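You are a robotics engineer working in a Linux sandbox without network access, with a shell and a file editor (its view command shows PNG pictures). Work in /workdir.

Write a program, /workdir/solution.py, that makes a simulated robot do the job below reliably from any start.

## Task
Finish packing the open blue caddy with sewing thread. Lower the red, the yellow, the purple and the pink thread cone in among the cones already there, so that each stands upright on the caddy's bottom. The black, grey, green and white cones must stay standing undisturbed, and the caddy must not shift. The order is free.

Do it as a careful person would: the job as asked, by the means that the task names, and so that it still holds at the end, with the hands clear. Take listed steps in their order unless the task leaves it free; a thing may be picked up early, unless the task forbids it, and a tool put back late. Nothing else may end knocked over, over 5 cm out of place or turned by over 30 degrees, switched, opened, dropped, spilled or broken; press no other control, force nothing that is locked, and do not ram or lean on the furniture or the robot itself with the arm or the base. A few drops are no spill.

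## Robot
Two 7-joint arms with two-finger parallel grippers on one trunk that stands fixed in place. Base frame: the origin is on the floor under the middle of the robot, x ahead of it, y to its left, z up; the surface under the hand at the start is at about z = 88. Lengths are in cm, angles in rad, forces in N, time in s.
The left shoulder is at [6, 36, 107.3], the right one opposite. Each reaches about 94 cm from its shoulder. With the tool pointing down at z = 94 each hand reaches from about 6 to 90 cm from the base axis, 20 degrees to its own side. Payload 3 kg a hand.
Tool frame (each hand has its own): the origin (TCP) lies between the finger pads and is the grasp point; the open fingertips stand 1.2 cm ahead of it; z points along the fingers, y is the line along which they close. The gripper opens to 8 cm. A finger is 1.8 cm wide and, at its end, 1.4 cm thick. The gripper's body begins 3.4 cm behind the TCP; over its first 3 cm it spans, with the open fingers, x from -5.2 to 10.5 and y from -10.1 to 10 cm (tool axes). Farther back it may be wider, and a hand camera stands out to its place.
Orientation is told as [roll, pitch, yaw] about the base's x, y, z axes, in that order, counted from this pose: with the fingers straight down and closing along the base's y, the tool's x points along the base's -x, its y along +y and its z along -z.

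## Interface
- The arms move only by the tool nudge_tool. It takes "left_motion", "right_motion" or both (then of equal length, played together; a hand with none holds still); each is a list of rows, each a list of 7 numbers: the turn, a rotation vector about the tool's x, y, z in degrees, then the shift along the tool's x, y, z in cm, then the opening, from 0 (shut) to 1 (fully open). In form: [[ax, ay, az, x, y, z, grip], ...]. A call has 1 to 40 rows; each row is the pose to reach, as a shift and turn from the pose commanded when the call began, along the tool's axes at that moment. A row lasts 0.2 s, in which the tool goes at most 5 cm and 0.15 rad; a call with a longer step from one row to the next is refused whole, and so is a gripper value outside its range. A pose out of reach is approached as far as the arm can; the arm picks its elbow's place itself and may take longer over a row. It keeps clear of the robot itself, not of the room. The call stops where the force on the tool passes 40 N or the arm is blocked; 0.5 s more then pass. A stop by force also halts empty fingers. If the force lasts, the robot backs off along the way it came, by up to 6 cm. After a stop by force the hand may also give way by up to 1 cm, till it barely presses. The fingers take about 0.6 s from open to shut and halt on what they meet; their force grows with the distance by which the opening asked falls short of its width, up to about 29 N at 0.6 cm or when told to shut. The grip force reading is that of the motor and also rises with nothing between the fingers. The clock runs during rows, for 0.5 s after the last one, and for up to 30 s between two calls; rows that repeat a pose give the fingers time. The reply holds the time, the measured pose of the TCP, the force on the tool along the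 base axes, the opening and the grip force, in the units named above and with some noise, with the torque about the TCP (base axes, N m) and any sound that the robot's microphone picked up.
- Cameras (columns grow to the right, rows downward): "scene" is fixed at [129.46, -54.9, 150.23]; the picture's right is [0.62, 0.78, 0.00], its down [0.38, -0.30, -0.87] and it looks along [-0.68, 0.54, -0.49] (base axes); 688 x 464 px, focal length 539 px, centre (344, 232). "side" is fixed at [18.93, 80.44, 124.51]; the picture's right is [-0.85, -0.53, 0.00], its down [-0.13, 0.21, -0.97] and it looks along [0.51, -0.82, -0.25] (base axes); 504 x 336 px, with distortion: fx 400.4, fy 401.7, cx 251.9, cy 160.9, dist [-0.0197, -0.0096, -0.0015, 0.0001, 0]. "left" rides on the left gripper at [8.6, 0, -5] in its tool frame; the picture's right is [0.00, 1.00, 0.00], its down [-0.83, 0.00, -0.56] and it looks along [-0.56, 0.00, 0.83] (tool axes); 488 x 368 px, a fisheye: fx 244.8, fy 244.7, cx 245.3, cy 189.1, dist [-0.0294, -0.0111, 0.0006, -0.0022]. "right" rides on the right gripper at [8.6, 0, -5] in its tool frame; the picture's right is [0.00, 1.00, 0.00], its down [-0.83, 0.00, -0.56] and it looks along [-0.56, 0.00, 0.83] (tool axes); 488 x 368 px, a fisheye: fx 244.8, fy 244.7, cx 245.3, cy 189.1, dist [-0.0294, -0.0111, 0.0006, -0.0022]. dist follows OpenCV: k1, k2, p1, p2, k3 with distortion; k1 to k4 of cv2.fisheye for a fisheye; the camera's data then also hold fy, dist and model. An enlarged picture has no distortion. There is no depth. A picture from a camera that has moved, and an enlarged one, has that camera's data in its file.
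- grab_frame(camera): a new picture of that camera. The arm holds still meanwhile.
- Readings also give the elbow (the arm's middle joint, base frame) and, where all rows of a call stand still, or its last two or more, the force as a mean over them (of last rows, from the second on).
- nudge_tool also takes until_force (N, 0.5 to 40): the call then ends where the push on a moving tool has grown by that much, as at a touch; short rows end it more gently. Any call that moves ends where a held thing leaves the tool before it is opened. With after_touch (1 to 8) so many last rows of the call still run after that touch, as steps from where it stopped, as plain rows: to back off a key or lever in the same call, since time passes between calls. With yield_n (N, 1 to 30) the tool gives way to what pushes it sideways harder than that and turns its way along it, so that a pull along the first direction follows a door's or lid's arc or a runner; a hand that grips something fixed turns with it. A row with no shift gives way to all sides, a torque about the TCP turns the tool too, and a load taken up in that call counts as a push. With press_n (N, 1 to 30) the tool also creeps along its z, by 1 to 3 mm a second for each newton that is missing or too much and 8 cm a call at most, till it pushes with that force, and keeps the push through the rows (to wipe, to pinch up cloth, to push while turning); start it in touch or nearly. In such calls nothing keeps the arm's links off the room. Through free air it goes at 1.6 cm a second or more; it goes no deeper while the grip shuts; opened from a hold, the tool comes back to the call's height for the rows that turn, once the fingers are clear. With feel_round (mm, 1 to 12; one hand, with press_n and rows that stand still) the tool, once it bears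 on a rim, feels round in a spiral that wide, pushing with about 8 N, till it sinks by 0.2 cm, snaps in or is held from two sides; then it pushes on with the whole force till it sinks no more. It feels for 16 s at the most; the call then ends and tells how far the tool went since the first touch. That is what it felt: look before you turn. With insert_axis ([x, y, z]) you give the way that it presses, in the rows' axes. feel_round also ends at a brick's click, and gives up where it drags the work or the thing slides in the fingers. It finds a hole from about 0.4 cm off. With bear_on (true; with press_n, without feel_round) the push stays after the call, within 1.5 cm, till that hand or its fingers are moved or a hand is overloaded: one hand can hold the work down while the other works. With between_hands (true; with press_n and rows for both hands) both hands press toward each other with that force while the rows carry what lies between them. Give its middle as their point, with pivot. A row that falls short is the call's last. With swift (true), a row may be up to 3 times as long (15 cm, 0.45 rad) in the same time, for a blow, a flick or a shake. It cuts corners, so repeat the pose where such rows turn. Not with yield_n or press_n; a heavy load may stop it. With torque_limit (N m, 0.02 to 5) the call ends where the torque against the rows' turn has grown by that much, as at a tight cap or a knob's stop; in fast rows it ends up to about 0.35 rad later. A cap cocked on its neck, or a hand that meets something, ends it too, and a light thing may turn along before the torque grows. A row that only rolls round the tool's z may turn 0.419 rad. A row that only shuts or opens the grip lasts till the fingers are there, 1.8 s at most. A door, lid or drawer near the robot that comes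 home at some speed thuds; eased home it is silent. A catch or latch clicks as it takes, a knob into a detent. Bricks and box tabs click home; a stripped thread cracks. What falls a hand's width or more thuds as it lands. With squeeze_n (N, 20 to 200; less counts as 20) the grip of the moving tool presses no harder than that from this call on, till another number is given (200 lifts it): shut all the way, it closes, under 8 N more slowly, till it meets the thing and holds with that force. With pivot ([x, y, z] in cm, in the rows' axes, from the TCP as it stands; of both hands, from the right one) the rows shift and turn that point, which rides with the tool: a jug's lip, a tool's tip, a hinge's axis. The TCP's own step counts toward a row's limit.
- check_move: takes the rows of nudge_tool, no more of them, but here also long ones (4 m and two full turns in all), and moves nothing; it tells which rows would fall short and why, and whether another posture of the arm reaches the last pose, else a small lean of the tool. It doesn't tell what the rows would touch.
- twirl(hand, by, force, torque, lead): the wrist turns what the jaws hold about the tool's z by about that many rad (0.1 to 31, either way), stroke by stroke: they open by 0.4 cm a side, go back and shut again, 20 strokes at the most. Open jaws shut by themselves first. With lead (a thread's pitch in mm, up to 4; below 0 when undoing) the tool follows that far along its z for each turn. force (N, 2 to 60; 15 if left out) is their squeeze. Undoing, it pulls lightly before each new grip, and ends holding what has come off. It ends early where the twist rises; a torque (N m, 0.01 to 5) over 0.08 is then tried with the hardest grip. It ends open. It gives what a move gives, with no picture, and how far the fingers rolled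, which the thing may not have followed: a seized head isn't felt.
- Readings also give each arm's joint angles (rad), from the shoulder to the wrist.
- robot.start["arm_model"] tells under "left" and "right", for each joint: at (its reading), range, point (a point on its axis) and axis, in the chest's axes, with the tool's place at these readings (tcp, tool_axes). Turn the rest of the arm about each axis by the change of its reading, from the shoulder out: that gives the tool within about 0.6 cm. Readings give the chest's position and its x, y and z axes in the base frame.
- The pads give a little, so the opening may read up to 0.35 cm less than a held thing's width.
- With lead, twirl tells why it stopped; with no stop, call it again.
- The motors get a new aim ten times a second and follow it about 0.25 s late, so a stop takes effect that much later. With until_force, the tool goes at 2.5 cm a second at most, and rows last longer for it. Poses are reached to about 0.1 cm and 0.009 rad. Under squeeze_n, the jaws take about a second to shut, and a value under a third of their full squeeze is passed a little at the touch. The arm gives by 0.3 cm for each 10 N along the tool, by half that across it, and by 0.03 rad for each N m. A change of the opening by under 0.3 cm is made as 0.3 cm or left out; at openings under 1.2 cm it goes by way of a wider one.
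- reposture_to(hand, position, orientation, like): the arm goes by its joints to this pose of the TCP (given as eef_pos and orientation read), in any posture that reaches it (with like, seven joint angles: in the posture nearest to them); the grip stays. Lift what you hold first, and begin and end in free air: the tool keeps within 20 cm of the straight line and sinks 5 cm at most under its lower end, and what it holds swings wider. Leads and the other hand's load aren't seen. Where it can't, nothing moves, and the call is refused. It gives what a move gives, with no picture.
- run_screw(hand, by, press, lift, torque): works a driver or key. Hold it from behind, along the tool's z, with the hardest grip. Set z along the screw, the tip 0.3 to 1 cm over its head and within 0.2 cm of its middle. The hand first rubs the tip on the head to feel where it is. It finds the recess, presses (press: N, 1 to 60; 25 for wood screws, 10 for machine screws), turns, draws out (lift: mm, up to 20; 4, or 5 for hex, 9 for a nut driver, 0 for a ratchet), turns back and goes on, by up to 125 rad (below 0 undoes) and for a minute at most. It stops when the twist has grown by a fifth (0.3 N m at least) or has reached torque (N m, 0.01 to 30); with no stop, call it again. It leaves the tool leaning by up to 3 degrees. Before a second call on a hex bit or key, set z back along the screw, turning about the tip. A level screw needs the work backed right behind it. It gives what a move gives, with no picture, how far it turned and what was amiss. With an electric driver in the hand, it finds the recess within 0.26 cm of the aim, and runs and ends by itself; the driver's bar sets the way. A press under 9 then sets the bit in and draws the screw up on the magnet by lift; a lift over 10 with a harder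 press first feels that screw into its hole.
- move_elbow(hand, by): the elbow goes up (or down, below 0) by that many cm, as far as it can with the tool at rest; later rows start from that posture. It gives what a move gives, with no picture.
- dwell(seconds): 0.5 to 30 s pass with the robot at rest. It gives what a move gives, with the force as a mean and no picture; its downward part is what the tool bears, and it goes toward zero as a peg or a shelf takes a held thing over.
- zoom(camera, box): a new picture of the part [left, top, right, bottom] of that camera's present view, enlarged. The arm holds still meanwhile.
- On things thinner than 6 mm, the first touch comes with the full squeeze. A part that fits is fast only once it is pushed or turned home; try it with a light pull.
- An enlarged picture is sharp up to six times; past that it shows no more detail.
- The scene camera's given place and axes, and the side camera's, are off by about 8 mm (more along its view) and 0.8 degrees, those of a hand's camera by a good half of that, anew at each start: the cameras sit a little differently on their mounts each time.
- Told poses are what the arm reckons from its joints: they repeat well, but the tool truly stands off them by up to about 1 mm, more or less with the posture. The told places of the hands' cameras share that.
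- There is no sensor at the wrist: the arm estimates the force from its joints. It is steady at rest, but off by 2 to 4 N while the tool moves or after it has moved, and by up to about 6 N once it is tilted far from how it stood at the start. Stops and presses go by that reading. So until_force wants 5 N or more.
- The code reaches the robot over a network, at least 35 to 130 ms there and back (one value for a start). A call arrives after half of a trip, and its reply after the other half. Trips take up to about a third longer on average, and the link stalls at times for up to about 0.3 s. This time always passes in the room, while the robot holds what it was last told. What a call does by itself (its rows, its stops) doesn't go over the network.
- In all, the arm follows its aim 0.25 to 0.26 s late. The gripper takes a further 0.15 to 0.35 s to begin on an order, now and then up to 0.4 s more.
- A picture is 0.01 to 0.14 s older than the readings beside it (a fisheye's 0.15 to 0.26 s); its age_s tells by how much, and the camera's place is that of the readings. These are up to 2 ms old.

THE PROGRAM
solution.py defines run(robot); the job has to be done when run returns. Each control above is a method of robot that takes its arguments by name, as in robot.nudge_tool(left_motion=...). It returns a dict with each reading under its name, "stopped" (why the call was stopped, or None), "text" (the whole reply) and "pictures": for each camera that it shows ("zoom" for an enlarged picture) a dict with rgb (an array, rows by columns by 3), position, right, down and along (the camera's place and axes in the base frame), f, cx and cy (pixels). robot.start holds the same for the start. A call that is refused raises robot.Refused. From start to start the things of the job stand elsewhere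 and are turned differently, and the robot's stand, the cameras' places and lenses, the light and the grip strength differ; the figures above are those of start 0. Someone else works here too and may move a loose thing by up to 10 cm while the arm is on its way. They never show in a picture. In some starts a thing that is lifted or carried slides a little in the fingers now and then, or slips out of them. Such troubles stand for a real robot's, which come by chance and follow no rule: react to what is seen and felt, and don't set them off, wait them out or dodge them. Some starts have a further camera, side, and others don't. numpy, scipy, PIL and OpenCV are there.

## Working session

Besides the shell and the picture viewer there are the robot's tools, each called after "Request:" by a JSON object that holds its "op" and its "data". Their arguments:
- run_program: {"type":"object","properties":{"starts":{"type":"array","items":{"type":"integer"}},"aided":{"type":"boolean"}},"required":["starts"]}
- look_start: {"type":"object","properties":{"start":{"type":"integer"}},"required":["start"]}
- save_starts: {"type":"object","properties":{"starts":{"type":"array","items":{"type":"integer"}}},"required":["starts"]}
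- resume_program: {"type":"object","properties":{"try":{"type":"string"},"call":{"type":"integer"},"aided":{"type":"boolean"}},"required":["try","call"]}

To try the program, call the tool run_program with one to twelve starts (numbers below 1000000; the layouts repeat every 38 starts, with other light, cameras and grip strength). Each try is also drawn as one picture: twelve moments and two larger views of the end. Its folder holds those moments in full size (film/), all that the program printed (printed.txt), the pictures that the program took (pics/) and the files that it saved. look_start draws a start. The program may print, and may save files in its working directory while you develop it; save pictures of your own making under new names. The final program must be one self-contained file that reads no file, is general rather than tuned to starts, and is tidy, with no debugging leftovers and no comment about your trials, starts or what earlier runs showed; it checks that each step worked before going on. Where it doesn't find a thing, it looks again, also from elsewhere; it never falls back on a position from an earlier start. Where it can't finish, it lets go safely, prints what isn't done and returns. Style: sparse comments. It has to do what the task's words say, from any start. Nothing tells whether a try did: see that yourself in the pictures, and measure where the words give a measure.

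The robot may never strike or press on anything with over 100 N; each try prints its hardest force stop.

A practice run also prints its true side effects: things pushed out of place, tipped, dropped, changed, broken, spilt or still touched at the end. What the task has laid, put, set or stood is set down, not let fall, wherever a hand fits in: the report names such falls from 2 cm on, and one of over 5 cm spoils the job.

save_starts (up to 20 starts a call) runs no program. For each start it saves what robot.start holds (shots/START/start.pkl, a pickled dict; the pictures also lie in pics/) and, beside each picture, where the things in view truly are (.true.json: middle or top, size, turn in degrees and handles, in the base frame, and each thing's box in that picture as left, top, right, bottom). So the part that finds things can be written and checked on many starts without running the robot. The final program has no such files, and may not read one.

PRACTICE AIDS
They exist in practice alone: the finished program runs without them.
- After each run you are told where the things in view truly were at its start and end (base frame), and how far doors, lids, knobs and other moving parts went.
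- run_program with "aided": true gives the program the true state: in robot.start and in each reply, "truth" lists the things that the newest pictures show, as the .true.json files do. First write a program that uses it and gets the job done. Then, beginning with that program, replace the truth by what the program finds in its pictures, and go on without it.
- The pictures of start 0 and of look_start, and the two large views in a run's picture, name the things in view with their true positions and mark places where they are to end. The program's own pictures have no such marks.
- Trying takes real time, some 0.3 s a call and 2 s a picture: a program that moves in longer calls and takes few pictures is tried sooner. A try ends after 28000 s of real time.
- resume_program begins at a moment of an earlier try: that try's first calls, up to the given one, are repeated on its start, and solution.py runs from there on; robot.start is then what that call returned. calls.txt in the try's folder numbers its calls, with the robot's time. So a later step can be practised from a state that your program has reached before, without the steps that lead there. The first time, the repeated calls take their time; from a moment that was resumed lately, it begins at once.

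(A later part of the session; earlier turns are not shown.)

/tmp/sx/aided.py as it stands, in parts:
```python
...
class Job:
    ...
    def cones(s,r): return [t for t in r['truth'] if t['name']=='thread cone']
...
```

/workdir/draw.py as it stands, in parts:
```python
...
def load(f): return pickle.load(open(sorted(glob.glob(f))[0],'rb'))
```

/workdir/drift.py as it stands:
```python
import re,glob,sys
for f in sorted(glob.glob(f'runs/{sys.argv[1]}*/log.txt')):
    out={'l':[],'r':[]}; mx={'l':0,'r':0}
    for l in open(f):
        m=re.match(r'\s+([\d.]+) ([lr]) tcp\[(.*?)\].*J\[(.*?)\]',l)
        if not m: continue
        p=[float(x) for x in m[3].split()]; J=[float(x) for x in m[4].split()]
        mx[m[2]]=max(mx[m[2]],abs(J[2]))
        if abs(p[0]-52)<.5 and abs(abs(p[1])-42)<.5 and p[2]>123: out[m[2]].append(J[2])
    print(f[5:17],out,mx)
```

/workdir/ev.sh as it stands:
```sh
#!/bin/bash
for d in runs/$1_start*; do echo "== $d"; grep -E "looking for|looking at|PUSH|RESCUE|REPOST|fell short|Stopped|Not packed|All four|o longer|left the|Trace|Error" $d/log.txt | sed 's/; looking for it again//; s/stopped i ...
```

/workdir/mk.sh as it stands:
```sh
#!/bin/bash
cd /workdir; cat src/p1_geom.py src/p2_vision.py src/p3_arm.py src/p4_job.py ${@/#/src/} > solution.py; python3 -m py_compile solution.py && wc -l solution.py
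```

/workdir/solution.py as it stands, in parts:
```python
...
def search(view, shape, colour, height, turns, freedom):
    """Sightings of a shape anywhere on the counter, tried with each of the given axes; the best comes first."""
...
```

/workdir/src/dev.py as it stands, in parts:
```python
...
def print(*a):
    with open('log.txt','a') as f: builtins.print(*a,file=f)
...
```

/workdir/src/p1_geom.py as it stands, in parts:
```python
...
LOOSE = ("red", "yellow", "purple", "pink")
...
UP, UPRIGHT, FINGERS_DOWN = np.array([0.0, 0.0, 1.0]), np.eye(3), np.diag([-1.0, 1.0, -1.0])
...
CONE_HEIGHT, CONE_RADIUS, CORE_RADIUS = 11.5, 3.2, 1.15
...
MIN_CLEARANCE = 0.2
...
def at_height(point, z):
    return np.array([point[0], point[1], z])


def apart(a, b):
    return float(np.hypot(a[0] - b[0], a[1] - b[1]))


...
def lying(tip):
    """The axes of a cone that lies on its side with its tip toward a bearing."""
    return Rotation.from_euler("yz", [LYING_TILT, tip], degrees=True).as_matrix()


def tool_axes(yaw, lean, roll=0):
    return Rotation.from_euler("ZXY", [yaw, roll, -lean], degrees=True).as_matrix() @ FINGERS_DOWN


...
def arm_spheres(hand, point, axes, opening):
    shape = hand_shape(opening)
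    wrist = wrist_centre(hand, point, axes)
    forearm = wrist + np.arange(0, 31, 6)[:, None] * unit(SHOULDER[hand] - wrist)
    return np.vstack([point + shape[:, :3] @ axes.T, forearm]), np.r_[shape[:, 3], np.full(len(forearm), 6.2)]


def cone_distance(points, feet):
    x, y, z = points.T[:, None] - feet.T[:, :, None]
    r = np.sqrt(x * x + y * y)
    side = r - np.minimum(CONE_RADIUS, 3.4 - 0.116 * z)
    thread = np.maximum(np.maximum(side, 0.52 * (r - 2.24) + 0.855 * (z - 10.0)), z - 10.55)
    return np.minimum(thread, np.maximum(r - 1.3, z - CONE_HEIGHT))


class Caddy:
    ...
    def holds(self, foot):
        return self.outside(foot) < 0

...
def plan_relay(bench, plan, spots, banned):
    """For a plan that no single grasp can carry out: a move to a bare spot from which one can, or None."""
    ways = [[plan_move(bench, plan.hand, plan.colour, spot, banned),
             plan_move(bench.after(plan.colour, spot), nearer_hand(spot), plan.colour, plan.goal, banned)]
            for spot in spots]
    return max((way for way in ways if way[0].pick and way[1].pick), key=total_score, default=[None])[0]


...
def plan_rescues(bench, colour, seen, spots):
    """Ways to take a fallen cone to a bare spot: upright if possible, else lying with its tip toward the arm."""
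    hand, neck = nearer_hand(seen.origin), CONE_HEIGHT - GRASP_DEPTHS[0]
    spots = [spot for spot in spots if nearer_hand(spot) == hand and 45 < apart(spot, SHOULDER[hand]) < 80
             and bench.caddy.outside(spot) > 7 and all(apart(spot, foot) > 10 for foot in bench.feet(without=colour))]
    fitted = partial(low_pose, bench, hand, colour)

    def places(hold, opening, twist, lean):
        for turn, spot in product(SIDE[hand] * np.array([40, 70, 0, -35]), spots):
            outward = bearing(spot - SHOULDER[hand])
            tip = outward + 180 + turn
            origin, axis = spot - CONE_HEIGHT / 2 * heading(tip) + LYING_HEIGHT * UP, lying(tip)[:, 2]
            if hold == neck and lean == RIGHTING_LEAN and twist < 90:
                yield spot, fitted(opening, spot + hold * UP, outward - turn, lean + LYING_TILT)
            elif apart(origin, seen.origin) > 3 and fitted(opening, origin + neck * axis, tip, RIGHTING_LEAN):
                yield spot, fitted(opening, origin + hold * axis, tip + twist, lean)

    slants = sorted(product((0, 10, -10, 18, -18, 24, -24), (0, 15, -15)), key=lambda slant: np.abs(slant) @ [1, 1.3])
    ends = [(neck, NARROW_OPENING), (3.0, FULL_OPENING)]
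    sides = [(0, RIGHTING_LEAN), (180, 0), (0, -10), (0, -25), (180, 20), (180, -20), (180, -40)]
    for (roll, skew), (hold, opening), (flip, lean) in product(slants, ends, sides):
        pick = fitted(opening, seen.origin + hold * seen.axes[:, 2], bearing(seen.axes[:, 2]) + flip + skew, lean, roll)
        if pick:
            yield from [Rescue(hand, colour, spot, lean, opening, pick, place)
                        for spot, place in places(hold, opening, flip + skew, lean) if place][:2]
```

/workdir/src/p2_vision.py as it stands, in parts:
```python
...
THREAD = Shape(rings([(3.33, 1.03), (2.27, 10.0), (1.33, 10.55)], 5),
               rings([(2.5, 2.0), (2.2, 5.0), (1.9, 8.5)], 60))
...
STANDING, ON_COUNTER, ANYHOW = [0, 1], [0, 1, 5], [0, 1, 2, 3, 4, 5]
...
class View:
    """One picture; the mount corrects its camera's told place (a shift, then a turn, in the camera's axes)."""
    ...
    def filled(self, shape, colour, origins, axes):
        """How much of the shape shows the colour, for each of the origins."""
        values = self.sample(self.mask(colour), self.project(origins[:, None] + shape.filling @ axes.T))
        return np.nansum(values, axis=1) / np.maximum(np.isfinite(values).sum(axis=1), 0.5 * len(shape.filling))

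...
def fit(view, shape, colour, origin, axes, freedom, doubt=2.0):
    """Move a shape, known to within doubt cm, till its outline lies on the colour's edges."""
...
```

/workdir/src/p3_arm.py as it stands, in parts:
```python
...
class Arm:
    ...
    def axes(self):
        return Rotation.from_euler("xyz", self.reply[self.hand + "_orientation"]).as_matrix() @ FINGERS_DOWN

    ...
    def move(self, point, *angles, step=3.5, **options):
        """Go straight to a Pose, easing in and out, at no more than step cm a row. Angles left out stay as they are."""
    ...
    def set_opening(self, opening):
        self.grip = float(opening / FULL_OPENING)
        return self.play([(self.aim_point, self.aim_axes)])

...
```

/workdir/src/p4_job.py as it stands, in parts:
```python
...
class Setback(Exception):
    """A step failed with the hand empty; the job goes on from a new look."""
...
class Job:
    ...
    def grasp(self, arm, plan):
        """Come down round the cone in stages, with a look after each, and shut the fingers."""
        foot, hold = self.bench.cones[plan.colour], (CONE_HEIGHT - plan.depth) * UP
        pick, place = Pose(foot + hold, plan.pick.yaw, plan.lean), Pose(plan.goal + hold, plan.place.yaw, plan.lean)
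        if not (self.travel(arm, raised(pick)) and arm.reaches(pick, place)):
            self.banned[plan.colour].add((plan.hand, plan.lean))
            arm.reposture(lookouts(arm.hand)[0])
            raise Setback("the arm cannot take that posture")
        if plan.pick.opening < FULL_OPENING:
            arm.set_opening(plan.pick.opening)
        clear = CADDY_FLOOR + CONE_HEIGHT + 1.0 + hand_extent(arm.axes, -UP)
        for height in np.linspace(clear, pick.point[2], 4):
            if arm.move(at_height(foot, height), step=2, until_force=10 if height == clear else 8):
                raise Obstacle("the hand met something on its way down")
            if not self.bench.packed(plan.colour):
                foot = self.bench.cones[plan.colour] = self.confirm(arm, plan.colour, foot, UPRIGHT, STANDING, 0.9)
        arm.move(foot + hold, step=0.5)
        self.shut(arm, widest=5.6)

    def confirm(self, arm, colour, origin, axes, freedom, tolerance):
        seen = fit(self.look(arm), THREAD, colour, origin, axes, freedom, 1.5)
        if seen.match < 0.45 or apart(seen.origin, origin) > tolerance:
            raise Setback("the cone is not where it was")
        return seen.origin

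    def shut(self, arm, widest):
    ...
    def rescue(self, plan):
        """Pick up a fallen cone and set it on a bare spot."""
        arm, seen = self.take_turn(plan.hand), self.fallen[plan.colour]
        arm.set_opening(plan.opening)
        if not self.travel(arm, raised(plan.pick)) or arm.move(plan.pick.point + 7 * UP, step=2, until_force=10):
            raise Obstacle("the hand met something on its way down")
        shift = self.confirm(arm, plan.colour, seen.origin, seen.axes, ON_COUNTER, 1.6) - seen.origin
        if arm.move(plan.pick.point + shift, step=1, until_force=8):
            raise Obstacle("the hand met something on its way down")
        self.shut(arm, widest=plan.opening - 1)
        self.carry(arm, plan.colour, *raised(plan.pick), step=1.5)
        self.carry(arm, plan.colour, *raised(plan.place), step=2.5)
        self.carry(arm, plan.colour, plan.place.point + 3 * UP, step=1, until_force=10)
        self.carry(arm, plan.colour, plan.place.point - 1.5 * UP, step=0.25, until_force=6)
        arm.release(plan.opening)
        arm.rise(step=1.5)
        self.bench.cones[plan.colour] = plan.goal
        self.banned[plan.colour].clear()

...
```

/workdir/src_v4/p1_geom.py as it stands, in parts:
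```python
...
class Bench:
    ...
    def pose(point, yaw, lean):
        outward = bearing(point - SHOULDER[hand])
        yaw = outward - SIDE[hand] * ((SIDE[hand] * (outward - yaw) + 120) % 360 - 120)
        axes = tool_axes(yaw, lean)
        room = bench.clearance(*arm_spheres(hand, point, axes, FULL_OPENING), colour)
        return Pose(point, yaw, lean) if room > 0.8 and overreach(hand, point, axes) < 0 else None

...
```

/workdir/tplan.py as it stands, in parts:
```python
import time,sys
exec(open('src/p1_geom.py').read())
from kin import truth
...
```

```bash
cd /workdir && ./ev.sh 024; ./ev.sh 025; python3 drift.py 024; python3 drift.py 025
```

```text
== runs/024_start75
      1   160.0 l tcp[ 55.69  18.77 119.36] err1.98 y80 l-11 r0 op7.99 f[2.1, -0.6, -1.1]  the arm fell short J[ 2.54 -1.72 -0.71  1.79 -1.4   2.28 -3.64]
      1 REPOSTURE left [ 52.02  41.96 124.04] [-1.01 -0.55  0.64  2.1   0.47  1.35 -0.8 ] None
      1 RESCUE left red [58.89 43.25 91.  ] 31 pick 31 -40 0 6.6 place [59.   24.   97.75] -53 53.400000000000006
      1 All four cones stand in the caddy.
== runs/025_start72
      1   413.3 l tcp[ 57.97  18.08 119.02] err2.75 y83 l-12 r-1 op7.99 f[0.1, 0.8, 1.2]  the arm fell short J[ 2.57 -1.72 -0.72  1.75 -1.46  2.25 -3.64]
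      1 REPOSTURE left [ 51.98  42.   123.97] [ 0.44 -0.48 -0.48  2.12 -0.15  1.26 -0.29] None
      1 RESCUE right purple [ 65.89 -39.04  91.  ] -41 pick 139 -40 0 6.6 place [ 54.69 -30.38  91.11] 7 -40
      1 purple: the hand met something on its way down; looking at everything again
      1 RESCUE right purple [ 65.79 -39.04  91.  ] -41 pick 139 0 0 8.0 place [ 61.73 -28.64  91.47] 8 0
      1 purple: the cone is not where it was
      1 RESCUE right purple [ 65.7  -38.57  91.  ] -43 pick 137 0 0 8.0 place [ 61.73 -28.64  91.47] 8 0
      1 RESCUE right purple [ 63.7  -28.02  91.  ] -174 pick 186 -40 0 6.6 place [ 59.   -29.    97.75] 48 53.400000000000006
      1 All four cones stand in the caddy.
024_start75/ {'l': [0.64, 0.33, -0.03, 0.28], 'r': [-0.14, -0.14, -0.41, 0.04]} {'l': 0.71, 'r': 0.41}
025_start72/ {'l': [-0.48, -0.29, -0.56, -0.57, -0.46, -0.47, 0.02, 0.17], 'r': [-0.76, -0.18, -0.44, -0.27, -0.27, -0.25, -0.25, -0.51, -0.38, -0.38, 0.04, 0.38]} {'l': 0.72, 'r': 0.76}
```

```bash
cd /workdir && grep -n -B6 -A3 "passed\|40 N\|blocked" runs/025_start72/log.txt | cut -c1-220 | head -40; echo; grep -n "stopped" runs/025_start72/log.txt | cut -c1-240; grep -n -A9 "pick 139 -40" runs/025_start72/log.txt | cut -c1-230;  grep -n -A7 "pick 139 0" runs/025_start72/log.txt | cut -c1-230
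```

```text
113-   fit confirm purple [ 64.84 -37.68  91.  ] moved1.24 m0.60
114-  648.7 r tcp[ 66.97 -39.72  91.48] err0.05 y137 l0 r0 op7.99 f[0.3, -0.6, 0.3] rel[ 2.33 -2.38 -0.18] cone[69.3, -42.1, 91.3] tilt87  J[ 0.47  0.45 -0.56  1.97  0.32  0.82 -2.65]
115-  650.6 r tcp[ 66.97 -39.72  91.49] err0.04 y137 l0 r0 op5.41 f[0.1, -0.6, 0.3] rel[ 2.33 -2.38 -0.19] cone[69.3, -42.1, 91.3] tilt87  J[ 0.47  0.45 -0.56  1.97  0.32  0.82 -2.65]
116-  654.8 r tcp[ 67.82 -40.66 112.46] err0.08 y137 l0 r0 op5.41 f[0.1, 0.2, -0.6] rel[ 2.38 -2.44 -0.16] cone[70.2, -43.1, 112.3] tilt87  J[ 0.54  0.24 -0.68  1.68  0.15  1.28 -2.56]
117-  659.8 r tcp[ 61.77 -28.66 112.47] err0.05 y8 l0 r0 op5.41 f[0.9, -1.1, -1.3] rel[-3.37 -0.24 -0.27] cone[58.4, -28.9, 112.2] tilt87  J[ 0.77  0.01 -0.64  1.92  0.01  1.21 -0.01]
118-  668.0 r tcp[ 61.78 -28.64  94.41] err0.08 y8 l0 r0 op5.41 f[-0.3, -0.2, -2.0] rel[-3.38 -0.26 -0.21] cone[58.4, -28.9, 94.2] tilt87  J[ 0.79  0.26 -0.68  2.15  0.23  0.79 -0.17]
119:  671.4 r tcp[ 61.72 -28.62  91.5 ] err1.53 y8 l0 r0 op5.41 f[-1.2, -0.6, -2.2] rel[-3.42 -0.28 -0.2 ] cone[58.3, -28.9, 91.3] tilt87 stopped in row 15 (right hand): the force on the tool passed its limit at 40 N (th
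120-  672.6 r tcp[ 61.71 -28.61  91.5 ] err0.01 y8 l0 r0 op5.81 f[-1.2, -0.3, -1.1] rel[-3.61 -0.19 -0.8 ] cone[58.1, -28.8, 90.7] tilt93  J[ 0.76  0.32 -0.64  2.17  0.29  0.73 -0.2 ]
121-  673.6 r tcp[ 61.71 -28.61  91.5 ] err0.01 y8 l0 r0 op6.19 f[-1.1, -0.6, -1.0] rel[-3.61  0.01 -0.8 ] cone[58.1, -28.6, 90.7] tilt93  J[ 0.76  0.32 -0.64  2.17  0.29  0.73 -0.2 ]
122-  674.9 r tcp[ 61.71 -28.61  91.5 ] err0.01 y8 l0 r0 op7.99 f[-1.3, -0.5, -1.0] rel[-3.61  0.01 -0.8 ] cone[58.1, -28.6, 90.7] tilt93  J[ 0.76  0.32 -0.64  2.17  0.29  0.73 -0.2 ]

50:  517.5 r tcp[ 72.58 -44.56  93.61] err2.51 y139 l-40 r-0 op6.6 f[-1.0, -0.9, 1.3] rel[-3.28  2.46 -2.31] cone[69.3, -42.1, 91.3] tilt87 stopped in row 8 (right hand): the force on the tool changed by as much as was asked; the  J[ 0.25  
119:  671.4 r tcp[ 61.72 -28.62  91.5 ] err1.53 y8 l0 r0 op5.41 f[-1.2, -0.6, -2.2] rel[-3.42 -0.28 -0.2 ] cone[58.3, -28.9, 91.3] tilt87 stopped in row 15 (right hand): the force on the tool passed its limit at 40 N (the readin J[ 0.76  0.
144:  728.3 r tcp[ 59.03 -28.95  97.35] err1.10 y48 l53 r0 op4.86 f[-2.2, -0.2, -0.1] rel[ 0.37  0.35 -3.55] cone[59.4, -28.6, 93.8] tilt0 stopped in row 18 (right hand): the force on the tool changed by as much as was asked; the J[ 0.51  0
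186:  793.2 r tcp[73.36 -2.13 97.53] err1.20 y27 l0 r0 op5.0 f[-0.8, 0.2, 0.8] rel[-0.16 -0.07 -3.33] cone[73.2, -2.2, 94.2] tilt0 stopped in row 11 (right hand): the force on the tool changed by as much as was asked; the J[ 0.4   0.77  0.1
227:  853.3 l tcp[67.52  3.39 97.58] err1.16 y-13 l-0 r-0 op4.18 f[-0.5, -0.9, 0.3] rel[-0.12  0.41 -3.38] cone[67.4, 3.8, 94.2] tilt1 stopped in row 12 (left hand): the force on the tool changed by as much as was asked; the  J[ 0.46  0.54 
268:  912.3 r tcp[67.32 -7.83 97.56] err1.22 y25 l0 r0 op4.96 f[1.1, -0.1, 0.4] rel[-0.22 -0.07 -3.36] cone[67.1, -7.9, 94.2] tilt0 stopped in row 11 (right hand): the force on the tool changed by as much as was asked; the J[ 0.09  0.51  0.
309:  976.6 l tcp[61.69 -2.04 97.46] err1.29 y-24 l15 r0 op4.93 f[-0.7, 1.1, 2.9] rel[-0.29  0.14 -3.26] cone[61.4, -1.9, 94.2] tilt0 stopped in row 11 (left hand): the force on the tool changed by as much as was asked; the  J[ 0.37  0.38  
44:RESCUE right purple [ 65.89 -39.04  91.  ] -41 pick 139 -40 0 6.6 place [ 54.69 -30.38  91.11] 7 -40
45-  502.8 r tcp[ 52.03 -41.99 123.95] err0.04 y18 l12 r0 op6.6 f[-3.1, 0.2, 1.4]   J[ 0.17 -0.44 -0.27  2.12 -0.04  1.25 -0.39]
46-  507.8 r tcp[ 72.78 -44.92 112.51] err0.07 y139 l-40 r0 op6.6 f[-2.3, -0.5, 0.3] rel[ -3.38   2.82 -21.21] cone[69.4, -42.1, 91.3] tilt87  J[ 0.21  0.13 -0.32  1.97 -0.68  0.57 -2.03]
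47-  514.4 r tcp[ 72.76 -44.95  98.06] err0.06 y139 l-40 r0 op6.6 f[-0.8, -1.0, 0.9] rel[-3.36  2.85 -6.76] cone[69.4, -42.1, 91.3] tilt87  J[ 0.23  0.35 -0.39  2.04 -0.93  0.31 -1.7 ]
48-   look 16 confirm_rescue
49-   fit confirm purple [ 65.63 -38.41  91.  ] moved0.68 m0.75
50-  517.5 r tcp[ 72.58 -44.56  93.61] err2.51 y139 l-40 r-0 op6.6 f[-1.0, -0.9, 1.3] rel[-3.28  2.46 -2.31] cone[69.3, -42.1, 91.3] tilt87 stopped in row 8 (right hand): the force on the tool changed by as much as was asked; the 
51-purple: the hand met something on its way down; looking at everything again
52-  520.4 r tcp[ 72.54 -44.47 111.52] err0.10 y139 l-40 r-0 op6.6 f[-0.8, -1.0, -1.2] rel[ -3.24   2.37 -20.22] cone[69.3, -42.1, 91.3] tilt87  J[ 0.19  0.13 -0.28  1.98 -0.71  0.56 -1.99]
53-  525.4 r tcp[ 51.95 -41.91 123.99] err0.10 y18 l12 r0 op6.6 f[-0.5, -0.7, 1.5]   J[ 0.14 -0.44 -0.25  2.13 -0.03  1.24 -0.4 ]
92:RESCUE right purple [ 65.79 -39.04  91.  ] -41 pick 139 0 0 8.0 place [ 61.73 -28.64  91.47] 8 0
93-  604.6 r tcp[ 52.02 -41.97 123.98] err0.03 y18 l12 r0 op7.99 f[-0.9, -0.7, -0.3]   J[ 0.31 -0.46 -0.38  2.12 -0.1   1.25 -0.34]
94-  609.4 r tcp[ 68.02 -40.94 112.54] err0.08 y139 l0 r0 op7.99 f[-1.2, -0.1, -0.5] rel[  1.28  -1.16 -21.24] cone[69.3, -42.1, 91.3] tilt87  J[ 0.4   0.23 -0.54  1.67  0.12  1.28 -2.58]
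95-  615.8 r tcp[ 68.01 -40.97  98.5 ] err0.06 y139 l0 r0 op7.99 f[0.1, 0.3, 0.2] rel[ 1.29 -1.13 -7.2 ] cone[69.3, -42.1, 91.3] tilt87  J[ 0.4   0.35 -0.53  1.88  0.21  0.96 -2.65]
96-   look 32 confirm_rescue
97-   fit confirm purple [ 64.85 -37.68  91.  ] moved1.66 m0.62
98-purple: the cone is not where it was; looking for it again
99-  618.4 r tcp[ 68.06 -41.03 111.5 ] err0.05 y139 l0 r0 op7.99 f[-0.5, -1.3, -2.3] rel[  1.24  -1.07 -20.2 ] cone[69.3, -42.1, 91.3] tilt87  J[ 0.39  0.23 -0.53  1.69  0.12  1.26 -2.6 ]
```

```bash
cd /workdir && python3 - <<'E'
p='src/p1_geom.py'; s=open(p).read()
s=s.replace("    return np.minimum(thread, np.maximum(r - 1.3, z - CONE_HEIGHT))","    return np.maximum(np.minimum(thread, np.maximum(r - 1.3, z - CONE_HEIGHT)), -z)")
s=s.replace('''    def places(hold, opening, twist, lean):''','''    def straddles(pose, opening):
        points, radii = arm_spheres(hand, pose.point, tool_axes(*pose[1:]), opening)
        return (cone_distance((points - seen.origin) @ seen.axes, np.zeros((1, 3))) - radii).min() > MIN_CLEARANCE

    def places(hold, opening, twist, lean):''')
s=s.replace("        if pick:\n            yield from [Rescue","        if pick and straddles(pick, opening):\n            yield from [Rescue")
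open(p,'w').write(s)
p='src/p4_job.py'; s=open(p).read()
s=s.replace('''                foot = self.bench.cones[plan.colour] = self.confirm(arm, plan.colour, foot, UPRIGHT, STANDING, 0.9)
''','''                foot = self.confirm(arm, plan.colour, foot, UPRIGHT, STANDING, 0.9).origin
                self.bench.cones[plan.colour] = foot
''')
s=s.replace('''            raise Setback("the cone is not where it was")
        return seen.origin
''','''            raise Setback("the cone is not where it was")
        return seen
''')
s=s.replace('''        shift = self.confirm(arm, plan.colour, seen.origin, seen.axes, ON_COUNTER, 1.6) - seen.origin
        if arm.move(plan.pick.point + shift, step=1, until_force=8):''','''        close = self.confirm(arm, plan.colour, seen.origin, seen.axes, ANYHOW, 2.0)
        point = close.origin + close.axes[:, 2] * ((plan.pick.point - seen.origin) @ seen.axes[:, 2])
        if arm.move(at_height(point, max(point[2], plan.pick.point[2])), step=1, until_force=8):''')
s=s.replace("plan.place.point - 1.5 * UP, step=0.25, until_force=6)","plan.place.point - 1.5 * UP, step=0.15, until_force=6)")
open(p,'w').write(s)
E
python3 tres.py src; cat > t23.py <<'E'
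from draw import *
for f in sorted(glob.glob('runs/02[1-5]*/*confirm_rescue.pkl')):
    d=pickle.load(open(f,'rb')); v=View(d['pic'],d['mount'])
    T=[t for t in d['truth'] if t['name']=='thread cone' and t['tilt']>45]
    if not T: continue
    t=min(T,key=lambda t:apart(t['centre'],d['point'])); c=np.array(t['centre'])
    best=None
    for col in LOOSE:
        for a in range(0,360,30):
            ax=lying(a); o=at_height(c-5.75*ax[:,2],91)
            if v.filled(THREAD,col,o[None],ax)[0]<.6: continue
            s=fit(v,THREAD,col,o,ax,ON_COUNTER,2)
            if best is None or s.match>best[1].match: best=(col,s)
    if not best: print(f,'none'); continue
    col,s=best; s2=fit(v,THREAD,col,s.origin+[.3,-.3,0],s.axes,ANYHOW,1.5)
    print(f[5:20],col,t['tilt'],(s.origin+5.75*s.axes[:,2]-c),f'{s.match:.2f}',(s2.origin+5.75*s2.axes[:,2]-c),f'{s2.match:.2f}',round(np.degrees(np.arccos(s2.axes[2,2]))))
E
python3 t23.py
```

```text
323 [('none', 15), (('move', 0, 0), 75), (('move', 0, 15), 5), (('move', 10, 0), 18), (('move', 10, 15), 1), (('move', 18, 0), 12), (('move', 18, 15), 2), (('move', 24, 0), 6), (('move', 24, 15), 7), (('up', 0, 0), 175), (('up', 0, 15), 4), (('up', 10, 0), 2), (('up', 18, 0), 1)]
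(0, array([ 63., -25.]), 134, 4.5, 55, 0.1)
(0, array([ 64., -33.]), -150, 18.5, 54, 0.3)
(2, array([ 84., -18.]), 19, 4.0, 85, 0.1)
(3, array([65.,  1.]), 82, 3.3, 67, 0.1)
(7, array([91., 28.]), -80, 5.1, 87, 0.1)
(19, array([ 82., -21.]), 63, 7.4, 80, 0.1)
(20, array([ 75., -24.]), -2, 7.2, 75, 0.1)
(21, array([75., 13.]), -179, 5.1, 68, 0.1)
(22, array([ 69., -18.]), 9, 5.1, 71, 0.1)
(26, array([61., 18.]), -162, 3.8, 54, 0.1)
(26, array([ 67., -25.]), 121, 4.0, 60, 0.1)
(28, array([81., 23.]), -23, 3.4, 81, 0.1)
(33, array([ 91., -37.]), 69, 13.6, 87, 0.1)
(34, array([91., -9.]), 78, 13.8, 92, 0.1)
(37, array([ 73., -23.]), -166, 7.3, 63, 0.1)
021_start81/011 yellow 94 [-0.19  0.09  0.06] 1.00 [-0.16 -0.03 -0.11] 1.00 94
021_start81/014 yellow 93 [-0.14 -0.04  0.06] 1.00 [-0.14 -0.04  0.09] 1.00 94
022_start66/019 purple 93 [-0.11 -0.02 -0.04] 1.00 [-0.09  0.   -0.13] 1.00 93
022_start66/022 purple 93 [-0.13  0.08 -0.04] 1.00 [-0.13  0.07 -0.01] 1.00 93
022_start66/025 purple 93 [-0.15 -0.06 -0.04] 1.00 [-0.14 -0.08  0.03] 0.97 94
022_start66/037 yellow 93 [-0.01 -0.17  0.06] 1.00 [-0.   -0.17  0.08] 1.00 94
022_start66/040 yellow 93 [-0.03 -0.09 -0.04] 1.00 [-0.02 -0.06 -0.08] 1.00 94
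022_start66/043 yellow 93 [ 0.05 -0.27 -0.04] 1.00 [ 0.05 -0.28 -0.03] 1.00 93
022_start67/012 red 93 [-0.13  0.04  0.06] 1.00 [-0.13  0.06  0.15] 1.00 92
022_start67/015 red 93 [-0.15  0.04  0.06] 1.00 [-0.16  0.03  0.2 ] 1.00 94
022_start67/040 purple 94 [0.01 0.04 0.06] 0.63 [ 0.14 -0.14 -0.03] 0.65 94
022_start67/043 purple 94 [-0.14  0.05  0.06] 1.00 [-0.15  0.06 -0.02] 1.00 92
022_start67/056 pink 93 [-0.04 -0.08 -0.04] 0.75 [-0.02 -0.06 -0.02] 0.74 93
022_start67/059 pink 93 [-0.17 -0.03  0.06] 1.00 [-0.19 -0.03  0.24] 0.96 93
022_start72/012 pink 94 [-0.13  0.03  0.06] 0.90 [-0.13  0.1   0.01] 0.89 93
022_start72/015 pink 93 [-0.09  0.1   0.06] 1.00 [-0.09  0.11  0.08] 1.00 93
022_start72/021 purple 87 [-0.3   0.37 -0.64] 0.75 [-0.06  0.02  0.04] 0.97 86
022_start72/037 purple 87 [-0.15 -0.03 -0.64] 0.75 [-0.12  0.   -0.04] 0.83 87
022_start72/053 purple 87 [-0.25  0.24 -0.64] 0.73 [-0.11 -0.05 -0.05] 1.00 86
022_start72/056 purple 93 [-0.14  0.03 -0.04] 0.93 [ 0.01  0.04 -0.1 ] 1.00 93
022_start72/059 purple 93 [-0.1   0.04 -0.04] 0.95 [-0.03  0.06 -0.06] 1.00 93
022_start72/062 purple 93 [-0.19 -0.02 -0.04] 0.92 [-0.01  0.   -0.09] 1.00 92
022_start72/065 purple 93 [-0.35 -0.01 -0.04] 0.87 [-0.06  0.04 -0.22] 0.98 93
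022_start73/012 purple 94 [ 0.02 -0.19  0.06] 1.00 [-0.   -0.07 -0.09] 0.99 94
022_start73/015 purple 93 [-0.1   0.1   0.06] 1.00 [-0.07  0.09 -0.04] 1.00 94
022_start73/027 pink 93 [-0.02  0.3  -0.04] 0.90 [-0.02  0.28 -0.15] 0.92 95
022_start73/030 pink 93 [-0.02  0.04 -0.04] 1.00 [-0.01  0.03  0.05] 0.98 94
022_start73/037 red 93 [ 0.02 -0.02  0.06] 0.96 [ 0.15 -0.06  0.28] 1.00 92
022_start73/040 red 93 [-0.04 -0.03  0.06] 1.00 [-0.02 -0.04  0.21] 0.95 94
022_start73/059 yellow 93 [ 0.06 -0.26 -0.04] 0.69 [ 0.06 -0.27 -0.03] 0.69 95
022_start73/062 yellow 93 [ 0.06 -0.01  0.06] 1.00 [ 0.06 -0.01  0.07] 1.00 94
022_start75/020 red 93 [0.1  0.03 0.06] 1.00 [0.08 0.02 0.16] 0.96 95
022_start75/033 yellow 93 [ 0.09 -0.14  0.06] 1.00 [ 0.07 -0.23 -0.07] 1.00 94
022_start75/036 yellow 93 [-0.03 -0.28  0.06] 1.00 [-0.02 -0.26 -0.  ] 1.00 94
022_start75/049 purple 93 [-0.15 -0.11 -0.04] 1.00 [-0.17 -0.08 -0.09] 1.00 93
022_start75/052 purple 93 [-0.23 -0.09  0.06] 1.00 [-0.23 -0.09  0.07] 1.00 93
024_start75/012 red 93 [ 0.08 -0.01  0.06] 1.00 [ 0.06 -0.02  0.15] 0.97 95
025_start72/016 purple 87 [ 0.24 -0.45 -0.64] 0.73 [-0.15 -0.    0.07] 0.86 86
025_start72/032 purple 87 [-0.32  0.44 -0.64] 0.63 [-0.02 -0.05  0.08] 1.00 87
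025_start72/035 purple 87 [-0.31  0.46 -0.64] 0.65 [-0.02 -0.06  0.04] 0.98 88
025_start72/038 purple 93 [-0.16 -0.14 -0.04] 1.00 [-0.11 -0.13 -0.06] 1.00 95
```

```bash
cd /workdir && cat > src/exp4.py <<'E'

# ---- development: drop a cone 5 cm in the caddy; force a relay for the second cone
_carry=Job.carry; _dropped=set(); _relayed=[]
def _c(self,arm,colour,*pose,**k):
    if k.get('until_force')==10 and self.bench.caddy.holds(pose[0]) and colour not in _dropped and len(_dropped)<4:
        _dropped.add(colour); print('PUSH drop',colour)
        arm.move(pose[0]+3*UP,step=1); arm.set_opening(5.7); arm.set_opening(0)
        return _carry(self,arm,colour,arm.aim_point-.3*UP,**k)
    return _carry(self,arm,colour,*pose,**k)
Job.carry=_c
_nm=Job.next_move
def _n(self,todo):
    move,plan=_nm(self,todo)
    if len(todo)==3 and not _relayed and move==self.transfer and not self.slipped:
        _relayed.append(1); r=plan_relay(self.bench,plan,self.spots,self.banned); print('PUSH relay',r)
        if r: return move,r
    return move,plan
Job.next_move=_n
E
./mk.sh dev.py exp4.py
```

```text
1165 solution.py
```

Request:
{"op": "run_program", "data": {"starts": [67,73,77], "aided": true}}

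```text
start 67: the program ran to its end; ended at 549 s after 254 calls; force stops 0; side effects: none; picture: runs/026_start67/film.png
truly, at the start (base frame, cm): thread cone middle [55.9, 16.0, 93.7], turned -141.0 degrees; room caddy top [75.0, -13.9, 88.3], turned -90.0 degrees; thread cone middle [75.8, 23.7, 93.7], turned -5.0 degrees; thread cone middle [73.4, -40.8, 93.7], turned 107.0 degrees; thread cone middle [89.5, -49.3, 93.7], turned -156.0 degrees; thread cone middle [81.5, -3.4, 94.1], turned 180.0 degrees; thread cone middle [81.5, -24.4, 94.1], turned 180.0 degrees; thread cone middle [68.5, -3.4, 94.1], turned 180.0 degrees; thread cone middle [68.5, -24.4, 94.1], turned 180.0 degrees; film sleeve middle [75.0, 40.0, 88.0], its own corners [[85.0, 53.0, 88.0], [65.0, 53.0, 88.0], [65.0, 27.0, 88.0], [85.0, 27.0, 88.0]], 100% lying open; room caddy middle [75.0, -13.9, 93.0], turned -90.0 degrees; laundry list pad middle [68.0, -53.0, 88.4], turned -86.0 degrees
truly, at the end (base frame, cm): thread cone middle [75.1, -20.0, 94.1], turned -158.0 degrees; room caddy top [75.0, -13.9, 88.3], turned -90.0 degrees; thread cone middle [80.7, -14.0, 94.1], turned 14.0 degrees; thread cone middle [75.0, -8.2, 94.1], turned 119.0 degrees; thread cone middle [69.2, -14.0, 94.1], turned -101.0 degrees; thread cone middle [81.5, -3.4, 94.1], turned 180.0 degrees; thread cone middle [81.5, -24.4, 94.1], turned 180.0 degrees; thread cone middle [68.5, -3.4, 94.1], turned 180.0 degrees; thread cone middle [68.5, -24.4, 94.1], turned 180.0 degrees; laundry list pad middle [68.0, -53.0, 88.4], turned -86.0 degrees; film sleeve middle [75.0, 40.0, 88.0], its own corners [[85.0, 53.0, 88.0], [65.0, 53.0, 88.0], [65.0, 27.0, 88.0], [85.0, 27.0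, 88.0]], 100% lying open
truly, parts that move: tickets drawer slides from 0 (shut) to 390 (open) mm: 0 at the start, 0 to 0 on the way, 0 at the end; bag sealer timer dial turns from -80 (shut) to 80 (open) degrees: -80 at the start, -80 to -80 on the way, -80 at the end; bag sealer arm turns from 0 (shut) to 18 (open) degrees: -0 at the start, -0 to -0 on the way, -0 at the end; ticket printer power switch turns from 0 (shut) to 24 (open) degrees: -0 at the start, -0 to -0 on the way, -0 at the end; ticket printer print key slides from 0 (shut) to 3 (open) mm: -0 at the start, -0 to -0 on the way, -0 at the end; ticket printer lid turns from 0 (shut) to 95 (open) degrees: -0 at the start, -0 to -0 on the way, -0 at the end

start 73: the program ran to its end; ended at 551 s after 280 calls; force stops 0; side effects: none; picture: runs/026_start73/film.png
truly, at the start (base frame, cm): thread cone middle [59.4, 23.6, 93.7], turned 75.0 degrees; room caddy top [84.4, -2.0, 88.3], turned -90.0 degrees; thread cone middle [90.8, 33.5, 93.7], turned 48.0 degrees; thread cone middle [61.3, -9.4, 93.7], turned 48.0 degrees; thread cone middle [89.9, -43.6, 93.7], turned -43.0 degrees; thread cone middle [90.9, 8.5, 94.1], turned 180.0 degrees; thread cone middle [90.9, -12.5, 94.1], turned 180.0 degrees; thread cone middle [77.9, 8.5, 94.1], turned 180.0 degrees; thread cone middle [77.9, -12.5, 94.1], turned 180.0 degrees; laundry list pad middle [68.0, -48.0, 88.4], turned -86.0 degrees; film sleeve middle [75.0, 45.0, 88.0], its own corners [[85.0, 58.0, 88.0], [65.0, 58.0, 88.0], [65.0, 32.0, 88.0], [85.0, 32.0, 88.0]], 100% lying open; room caddy middle [84.4, -2.0, 93.0], turned -90.0 degrees; bag sealer timer dial middle [96.8, 30.0, 91.2], turned to -80.0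 degrees (shut -80.0, open 80.0)
truly, at the end (base frame, cm): thread cone middle [84.3, 3.8, 94.1], turned 105.0 degrees; room caddy top [84.4, -2.0, 88.3], turned -90.0 degrees; thread cone middle [78.6, -2.3, 94.1], turned 31.0 degrees; thread cone middle [89.6, -2.3, 94.1], turned 25.0 degrees; thread cone middle [84.3, -8.1, 94.1], turned -28.0 degrees; thread cone middle [90.9, 8.5, 94.1], turned 180.0 degrees; thread cone middle [90.9, -12.5, 94.1], turned 180.0 degrees; thread cone middle [77.9, 8.5, 94.1], turned 180.0 degrees; thread cone middle [77.9, -12.5, 94.1], turned 180.0 degrees; laundry list pad middle [68.0, -48.0, 88.4], turned -86.0 degrees; film sleeve middle [75.0, 45.0, 88.0], its own corners [[85.0, 58.0, 88.0], [65.0, 58.0, 88.0], [65.0, 32.0, 88.0], [85.0, 32.0, 88.0]], 100% lying open
truly, parts that move: bag sealer timer dial turns from -80 (shut) to 80 (open) degrees: -80 at the start, -80 to -80 on the way, -80 at the end; bag sealer arm turns from 0 (shut) to 18 (open) degrees: -0 at the start, -0 to -0 on the way, -0 at the end; tickets drawer slides from 0 (shut) to 390 (open) mm: 0 at the start, 0 to 0 on the way, 0 at the end; ticket printer print key slides from 0 (shut) to 3 (open) mm: -0 at the start, -0 to -0 on the way, -0 at the end; ticket printer power switch turns from 0 (shut) to 24 (open) degrees: -0 at the start, -0 to -0 on the way, -0 at the end; ticket printer lid turns from 0 (shut) to 95 (open) degrees: -0 at the start, -0 to -0 on the way, -0 at the end

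start 77: the program ran to its end; ended at 695 s after 349 calls; force stops 0; side effects: none; picture: runs/026_start77/film.png
truly, at the start (base frame, cm): thread cone middle [63.3, 28.8, 93.7], turned 92.0 degrees; room caddy top [67.7, -2.0, 88.3], turned -90.0 degrees; thread cone middle [89.5, 20.0, 93.7], turned -53.0 degrees; thread cone middle [72.6, -27.2, 93.7], turned -101.0 degrees; thread cone middle [96.3, -29.0, 93.7], turned -173.0 degrees; thread cone middle [74.2, 8.5, 94.1], turned 180.0 degrees; thread cone middle [74.2, -12.5, 94.1], turned 180.0 degrees; thread cone middle [61.2, 8.5, 94.1], turned 180.0 degrees; thread cone middle [61.2, -12.5, 94.1], turned 180.0 degrees; room caddy middle [67.7, -2.0, 93.0], turned -90.0 degrees; laundry list pad middle [73.0, -48.0, 88.4], turned -86.0 degrees; film sleeve middle [80.0, 45.0, 88.0], its own corners [[90.0, 58.0, 88.0], [70.0, 58.0, 88.0], [70.0, 32.0, 88.0], [90.0, 32.0, 88.0]], 100% lying open
truly, at the end (base frame, cm): thread cone middle [67.9, 3.4, 94.1], turned 88.0 degrees; room caddy top [67.7, -2.0, 88.3], turned -90.0 degrees; thread cone middle [61.8, -1.9, 94.1], turned -63.0 degrees; thread cone middle [67.6, -7.8, 94.1], turned -72.0 degrees; thread cone middle [73.6, -2.3, 94.1], turned -180.0 degrees; thread cone middle [74.2, 8.5, 94.1], turned 180.0 degrees; thread cone middle [74.2, -12.5, 94.1], turned 180.0 degrees; thread cone middle [61.2, 8.5, 94.1], turned 180.0 degrees; thread cone middle [61.2, -12.5, 94.1], turned 180.0 degrees; laundry list pad middle [73.0, -48.0, 88.4], turned -86.0 degrees
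truly, parts that move: ticket printer print key slides from 0 (shut) to 3 (open) mm: -0 at the start, -0 to -0 on the way, -0 at the end; ticket printer power switch turns from 0 (shut) to 24 (open) degrees: -0 at the start, -0 to -0 on the way, -0 at the end; ticket printer lid turns from 0 (shut) to 95 (open) degrees: -0 at the start, -0 to -0 on the way, -0 at the end; tickets drawer slides from 0 (shut) to 390 (open) mm: 0 at the start, 0 to 0 on the way, 0 at the end; bag sealer timer dial turns from -80 (shut) to 80 (open) degrees: -80 at the start, -80 to -80 on the way, -80 at the end; bag sealer arm turns from 0 (shut) to 18 (open) degrees: -0 at the start, -0 to -0 on the way, -0 at the end
```

```bash
cd /workdir && ./ev.sh 026 260; grep -h "^PLAN" runs/026*/log.txt | cut -c1-150
```

```text
== runs/026_start67
      1 red: the cone is not where it was
      1 PUSH drop yellow
      1 yellow: the cone slipped out
      1 PUSH drop red
      1 red: the cone slipped out
      1 PUSH drop purple
      1 purple: the cone slipped out
      1 PUSH drop pink
      1 pink: the cone slipped out
      1 All four cones stand in the caddy.
== runs/026_start73
      1 PUSH drop purple
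      1 purple: the cone slipped out
      1 PUSH relay Plan(score=np.float64(1.0008517265285441), hand='left', colour='red', goal=array([59.,  4., 88.]), lean=0, depth=2.4, pick=Stance(score=np.float64(-0.09957413673572789), yaw=-13.109733169633127, opening=8.0), place=Stance(score=np.float64(-0.0995741
      1 PUSH drop red
      1 red: the cone slipped out
      1 PUSH drop pink
      1 pink: the cone slipped out
      1 PUSH drop yellow
      1 yellow: the cone slipped out
      1 All four cones stand in the caddy.
== runs/026_start77
      1 PUSH drop pink
      1 pink: the cone slipped out
      1   138.2 r tcp[ 73.69  -2.38 102.95] err8.55 y27 l-0 r0 op3.92 f[1.3, 1.3, 0.8] rel[ 0.01  0.08 -8.85] cone[73.7, -2.3, 94.1] tilt0 row 5 (right hand): the held thing left the tool
      1 pink: the cone slipped out
      1 PUSH relay Plan(score=np.float64(1.0008517265285441), hand='left', colour='red', goal=array([63., 41., 88.]), lean=0, depth=2.4, pick=Stance(score=np.float64(-0.09957413673572789), yaw=-7.307876001566903, opening=8.0), place=Stance(score=np.float64(-0.09957413
      1   298.4 l tcp[ 64.03  32.68 111.51] err29.47 y1 l0 r0 op3.74 f[0.0, -0.4, 0.4] rel[ -0.93   5.52 -17.81] cone[63.1, 38.2, 93.7] tilt0 row 5 (left hand): the held thing left the tool
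      1 red: the cone slipped out
      1 PUSH drop red
      1 red: the cone slipped out
      1   449.8 r tcp[ 72.51 -27.18 106.29] err5.21 y7 l0 r0 op0.0 f[0.5, 1.9, 2.9] rel[  0.39   0.18 -12.59] cone[72.9, -27.0, 93.7] tilt0 row 8 (right hand): the held thing left the tool
      1 purple: the cone slipped out
      1 PUSH drop purple
      1 purple: the cone slipped out
      1 PUSH drop yellow
      1 yellow: the cone slipped out
      1 All four cones stand in the caddy.
PLAN left red [55.63 16.01 88.  ] [74.9  -8.27 88.4 ] score0.78 lean10 depth2.4 (-22, 8.0, -3, 6.6)
PLAN left yellow [75.5 23.7 88. ] [74.9  -8.27 88.4 ] score0.78 lean10 depth2.4 (-10, 8.0, -3, 6.6)
PLAN left red [57.44  6.5  88.  ] [ 69.02 -13.93  88.4 ] score0.59 lean10 depth2.4 (-30, 8.0, -38, 6.6)
PLAN right yellow [74.75 -8.28 88.4 ] [ 80.72 -13.99  88.4 ] score0.90 lean0 depth2.4 (7, 8.0, 31, 6.6)
PLAN right purple [ 73.32 -40.88  88.  ] [74.88 -8.23 88.4 ] score0.97 lean0 depth2.4 (-4, 8.0, 7, 6.6)
PLAN right purple [74.75 -8.28 88.4 ] [74.88 -8.23 88.4 ] score0.94 lean0 depth2.4 (7, 8.0, 7, 6.6)
PLAN right red [ 68.92 -14.    88.4 ] [ 74.84 -19.69  88.4 ] score0.70 lean0 depth1.8 (19, 8.0, 13, 6.6)
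PLAN right pink [ 89.23 -48.97  88.  ] [ 69.14 -14.23  88.4 ] score0.62 lean15 depth2.4 (-9, 8.0, 29, 6.6)
PLAN right pink [ 69.22 -14.3   88.4 ] [ 69.08 -14.1   88.4 ] score0.67 lean0 depth1.8 (4, 8.0, 19, 6.6)
PLAN right purple [61.35 -9.45 88.  ] [89.76 -2.38 88.4 ] score0.43 lean40 depth2.4 (26, 8.0, 2, 6.6)
PLAN right purple [89.92 -2.42 88.4 ] [89.76 -2.38 88.4 ] score0.29 lean40 depth2.4 (2, 8.0, 2, 6.6)
PLAN left red [59.45 23.55 88.  ] [84.3   3.67 88.4 ] score0.51 lean-20 depth2.4 (-193, 8.0, -172, 6.6)
PLAN left red [58.9   4.12 88.  ] [84.32  3.61 88.4 ] score0.51 lean-20 depth2.4 (-211, 8.0, -172, 6.6)
PLAN left red [84.23  3.58 88.4 ] [84.3   3.67 88.4 ] score0.37 lean-20 depth2.4 (-183, 8.0, -172, 6.6)
PLAN right pink [ 89.8  -43.32  88.  ] [84.33 -8.04 88.4 ] score0.49 lean15 depth2.4 (-5, 8.0, 10, 6.6)
PLAN right pink [84.52 -7.97 88.4 ] [84.31 -8.02 88.4 ] score0.39 lean15 depth1.8 (10, 8.0, 10, 6.6)
PLAN left yellow [90.91 33.43 88.  ] [78.68 -2.19 88.4 ] score0.59 lean20 depth2.4 (-2, 8.0, -28, 5.7)
PLAN right yellow [78.52 -2.12 88.4 ] [78.66 -2.27 88.4 ] score0.39 lean10 depth1.8 (5, 8.0, 15, 6.6)
PLAN right pink [ 96.03 -28.95  88.  ] [73.56 -2.29 88.4 ] score0.16 lean35 depth1.8 (4, 8.0, -3, 6.6)
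PLAN right pink [73.74 -2.34 88.4 ] [73.56 -2.29 88.4 ] score0.79 lean0 depth2.4 (26, 8.0, 27, 6.6)
PLAN right pink [73.74 -2.49 88.4 ] [73.56 -2.29 88.4 ] score0.79 lean0 depth2.4 (26, 8.0, 27, 6.6)
PLAN left red [63.36 28.64 88.  ] [67.83  3.46 88.4 ] score0.97 lean0 depth2.4 (-7, 8.0, -13, 6.6)
PLAN left red [62.89 41.22 88.  ] [67.83  3.46 88.4 ] score0.97 lean0 depth2.4 (5, 8.0, -13, 6.6)
PLAN left red [63.13 38.13 88.  ] [67.83  3.46 88.4 ] score0.97 lean0 depth2.4 (2, 8.0, -13, 6.6)
PLAN left red [67.91  4.73 88.4 ] [67.83  3.46 88.4 ] score0.73 lean0 depth2.4 (-12, 8.0, -13, 6.6)
PLAN right purple [ 72.5  -27.27  88.  ] [67.6  -7.84 88.4 ] score0.83 lean0 depth2.4 (7, 8.0, 25, 6.6)
PLAN right purple [ 72.82 -27.06  88.  ] [67.62 -7.86 88.4 ] score0.83 lean0 depth2.4 (8, 8.0, 25, 6.6)
PLAN right purple [67.72 -7.87 88.4 ] [67.62 -7.86 88.4 ] score0.66 lean0 depth1.8 (10, 8.0, 25, 6.6)
PLAN left yellow [89.61 19.89 88.  ] [61.84 -2.05 88.4 ] score0.46 lean20 depth2.4 (-11, 8.0, -34, 5.7)
PLAN right yellow [61.89 -2.   88.4 ] [61.84 -2.05 88.4 ] score0.60 lean0 depth1.8 (1, 8.0, 16, 6.6)
```

```bash
cd /workdir && ./mk.sh && python3 - <<'E'
import ast,re,collections
src=open('solution.py').read(); t=ast.parse(src)
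words=collections.Counter(re.findall(r'[A-Za-z_]\w*',src))
names=set()
for n in ast.walk(t):
    if isinstance(n,(ast.FunctionDef,ast.ClassDef)): names.add(n.name)
    if isinstance(n,ast.Name) and isinstance(n.ctx,ast.Store): names.add(n.id)
    if isinstance(n,ast.Attribute) and isinstance(n.ctx,ast.Store): names.add(n.attr)
    if isinstance(n,ast.alias): names.add(n.asname or n.name)
    if isinstance(n,ast.arg): names.add(n.arg)
print([n for n in names if words[n]<2])
for i,l in enumerate(src.split('\n'),1):
    if len(l)>120: print(i,len(l),l)
print([ (i,l.strip()) for i,l in enumerate(src.split('\n'),1) if re.search(r'open\(|truth|pickle|start\[',l)])
E
grep -n "^ *#" solution.py
```

```text
1097 solution.py
[]
393 122             lattice([-0.9, 0, 0.9], [-0.9, -0.3, 0.3, 0.9], [0.1, 0.9]).reshape(-1, 3) * [*CADDY_HALF, CADDY_RIM - TABLE])
[(717, 'like=list(self.robot.start[self.hand + "_joint angles"]))'), (839, 'if camera in self.robot.start["pictures"]:')]
33:# A positive lean points the fingers along the yaw direction, which lowers the hand's camera; roll is about that line.
40:# ---------------------------------------------------------------- geometry
189:# ---------------------------------------------------------------- planning
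369:# ---------------------------------------------------------------- vision
379:# Hue, its tolerance and the least saturation. Red and pink differ only in the saturation that they reach.
383:# A cone's shoulder against the brightness of its white tip. The caddy's blue light falsifies the colour of its side.
388:# A convex shape in its own axes: points that span it, and points well within it.
395:# The ways a thing may have moved: shifts along, then turns about, the base axes.
487:        # The edge lies where the colour is half way between that within and that without.
631:                    # The caddy's foot fades into its shadow, and a cone's core hides part of its shoulder.
641:# ---------------------------------------------------------------- the arms
709:        # Rows count from the commanded pose, which the readings only scatter about.
753:# ---------------------------------------------------------------- the job
788:    # ------------------------------------------------------------ getting about
842:    # ------------------------------------------------------------ finding things
931:    # ------------------------------------------------------------ moving a cone
1045:    # ------------------------------------------------------------ the whole
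```

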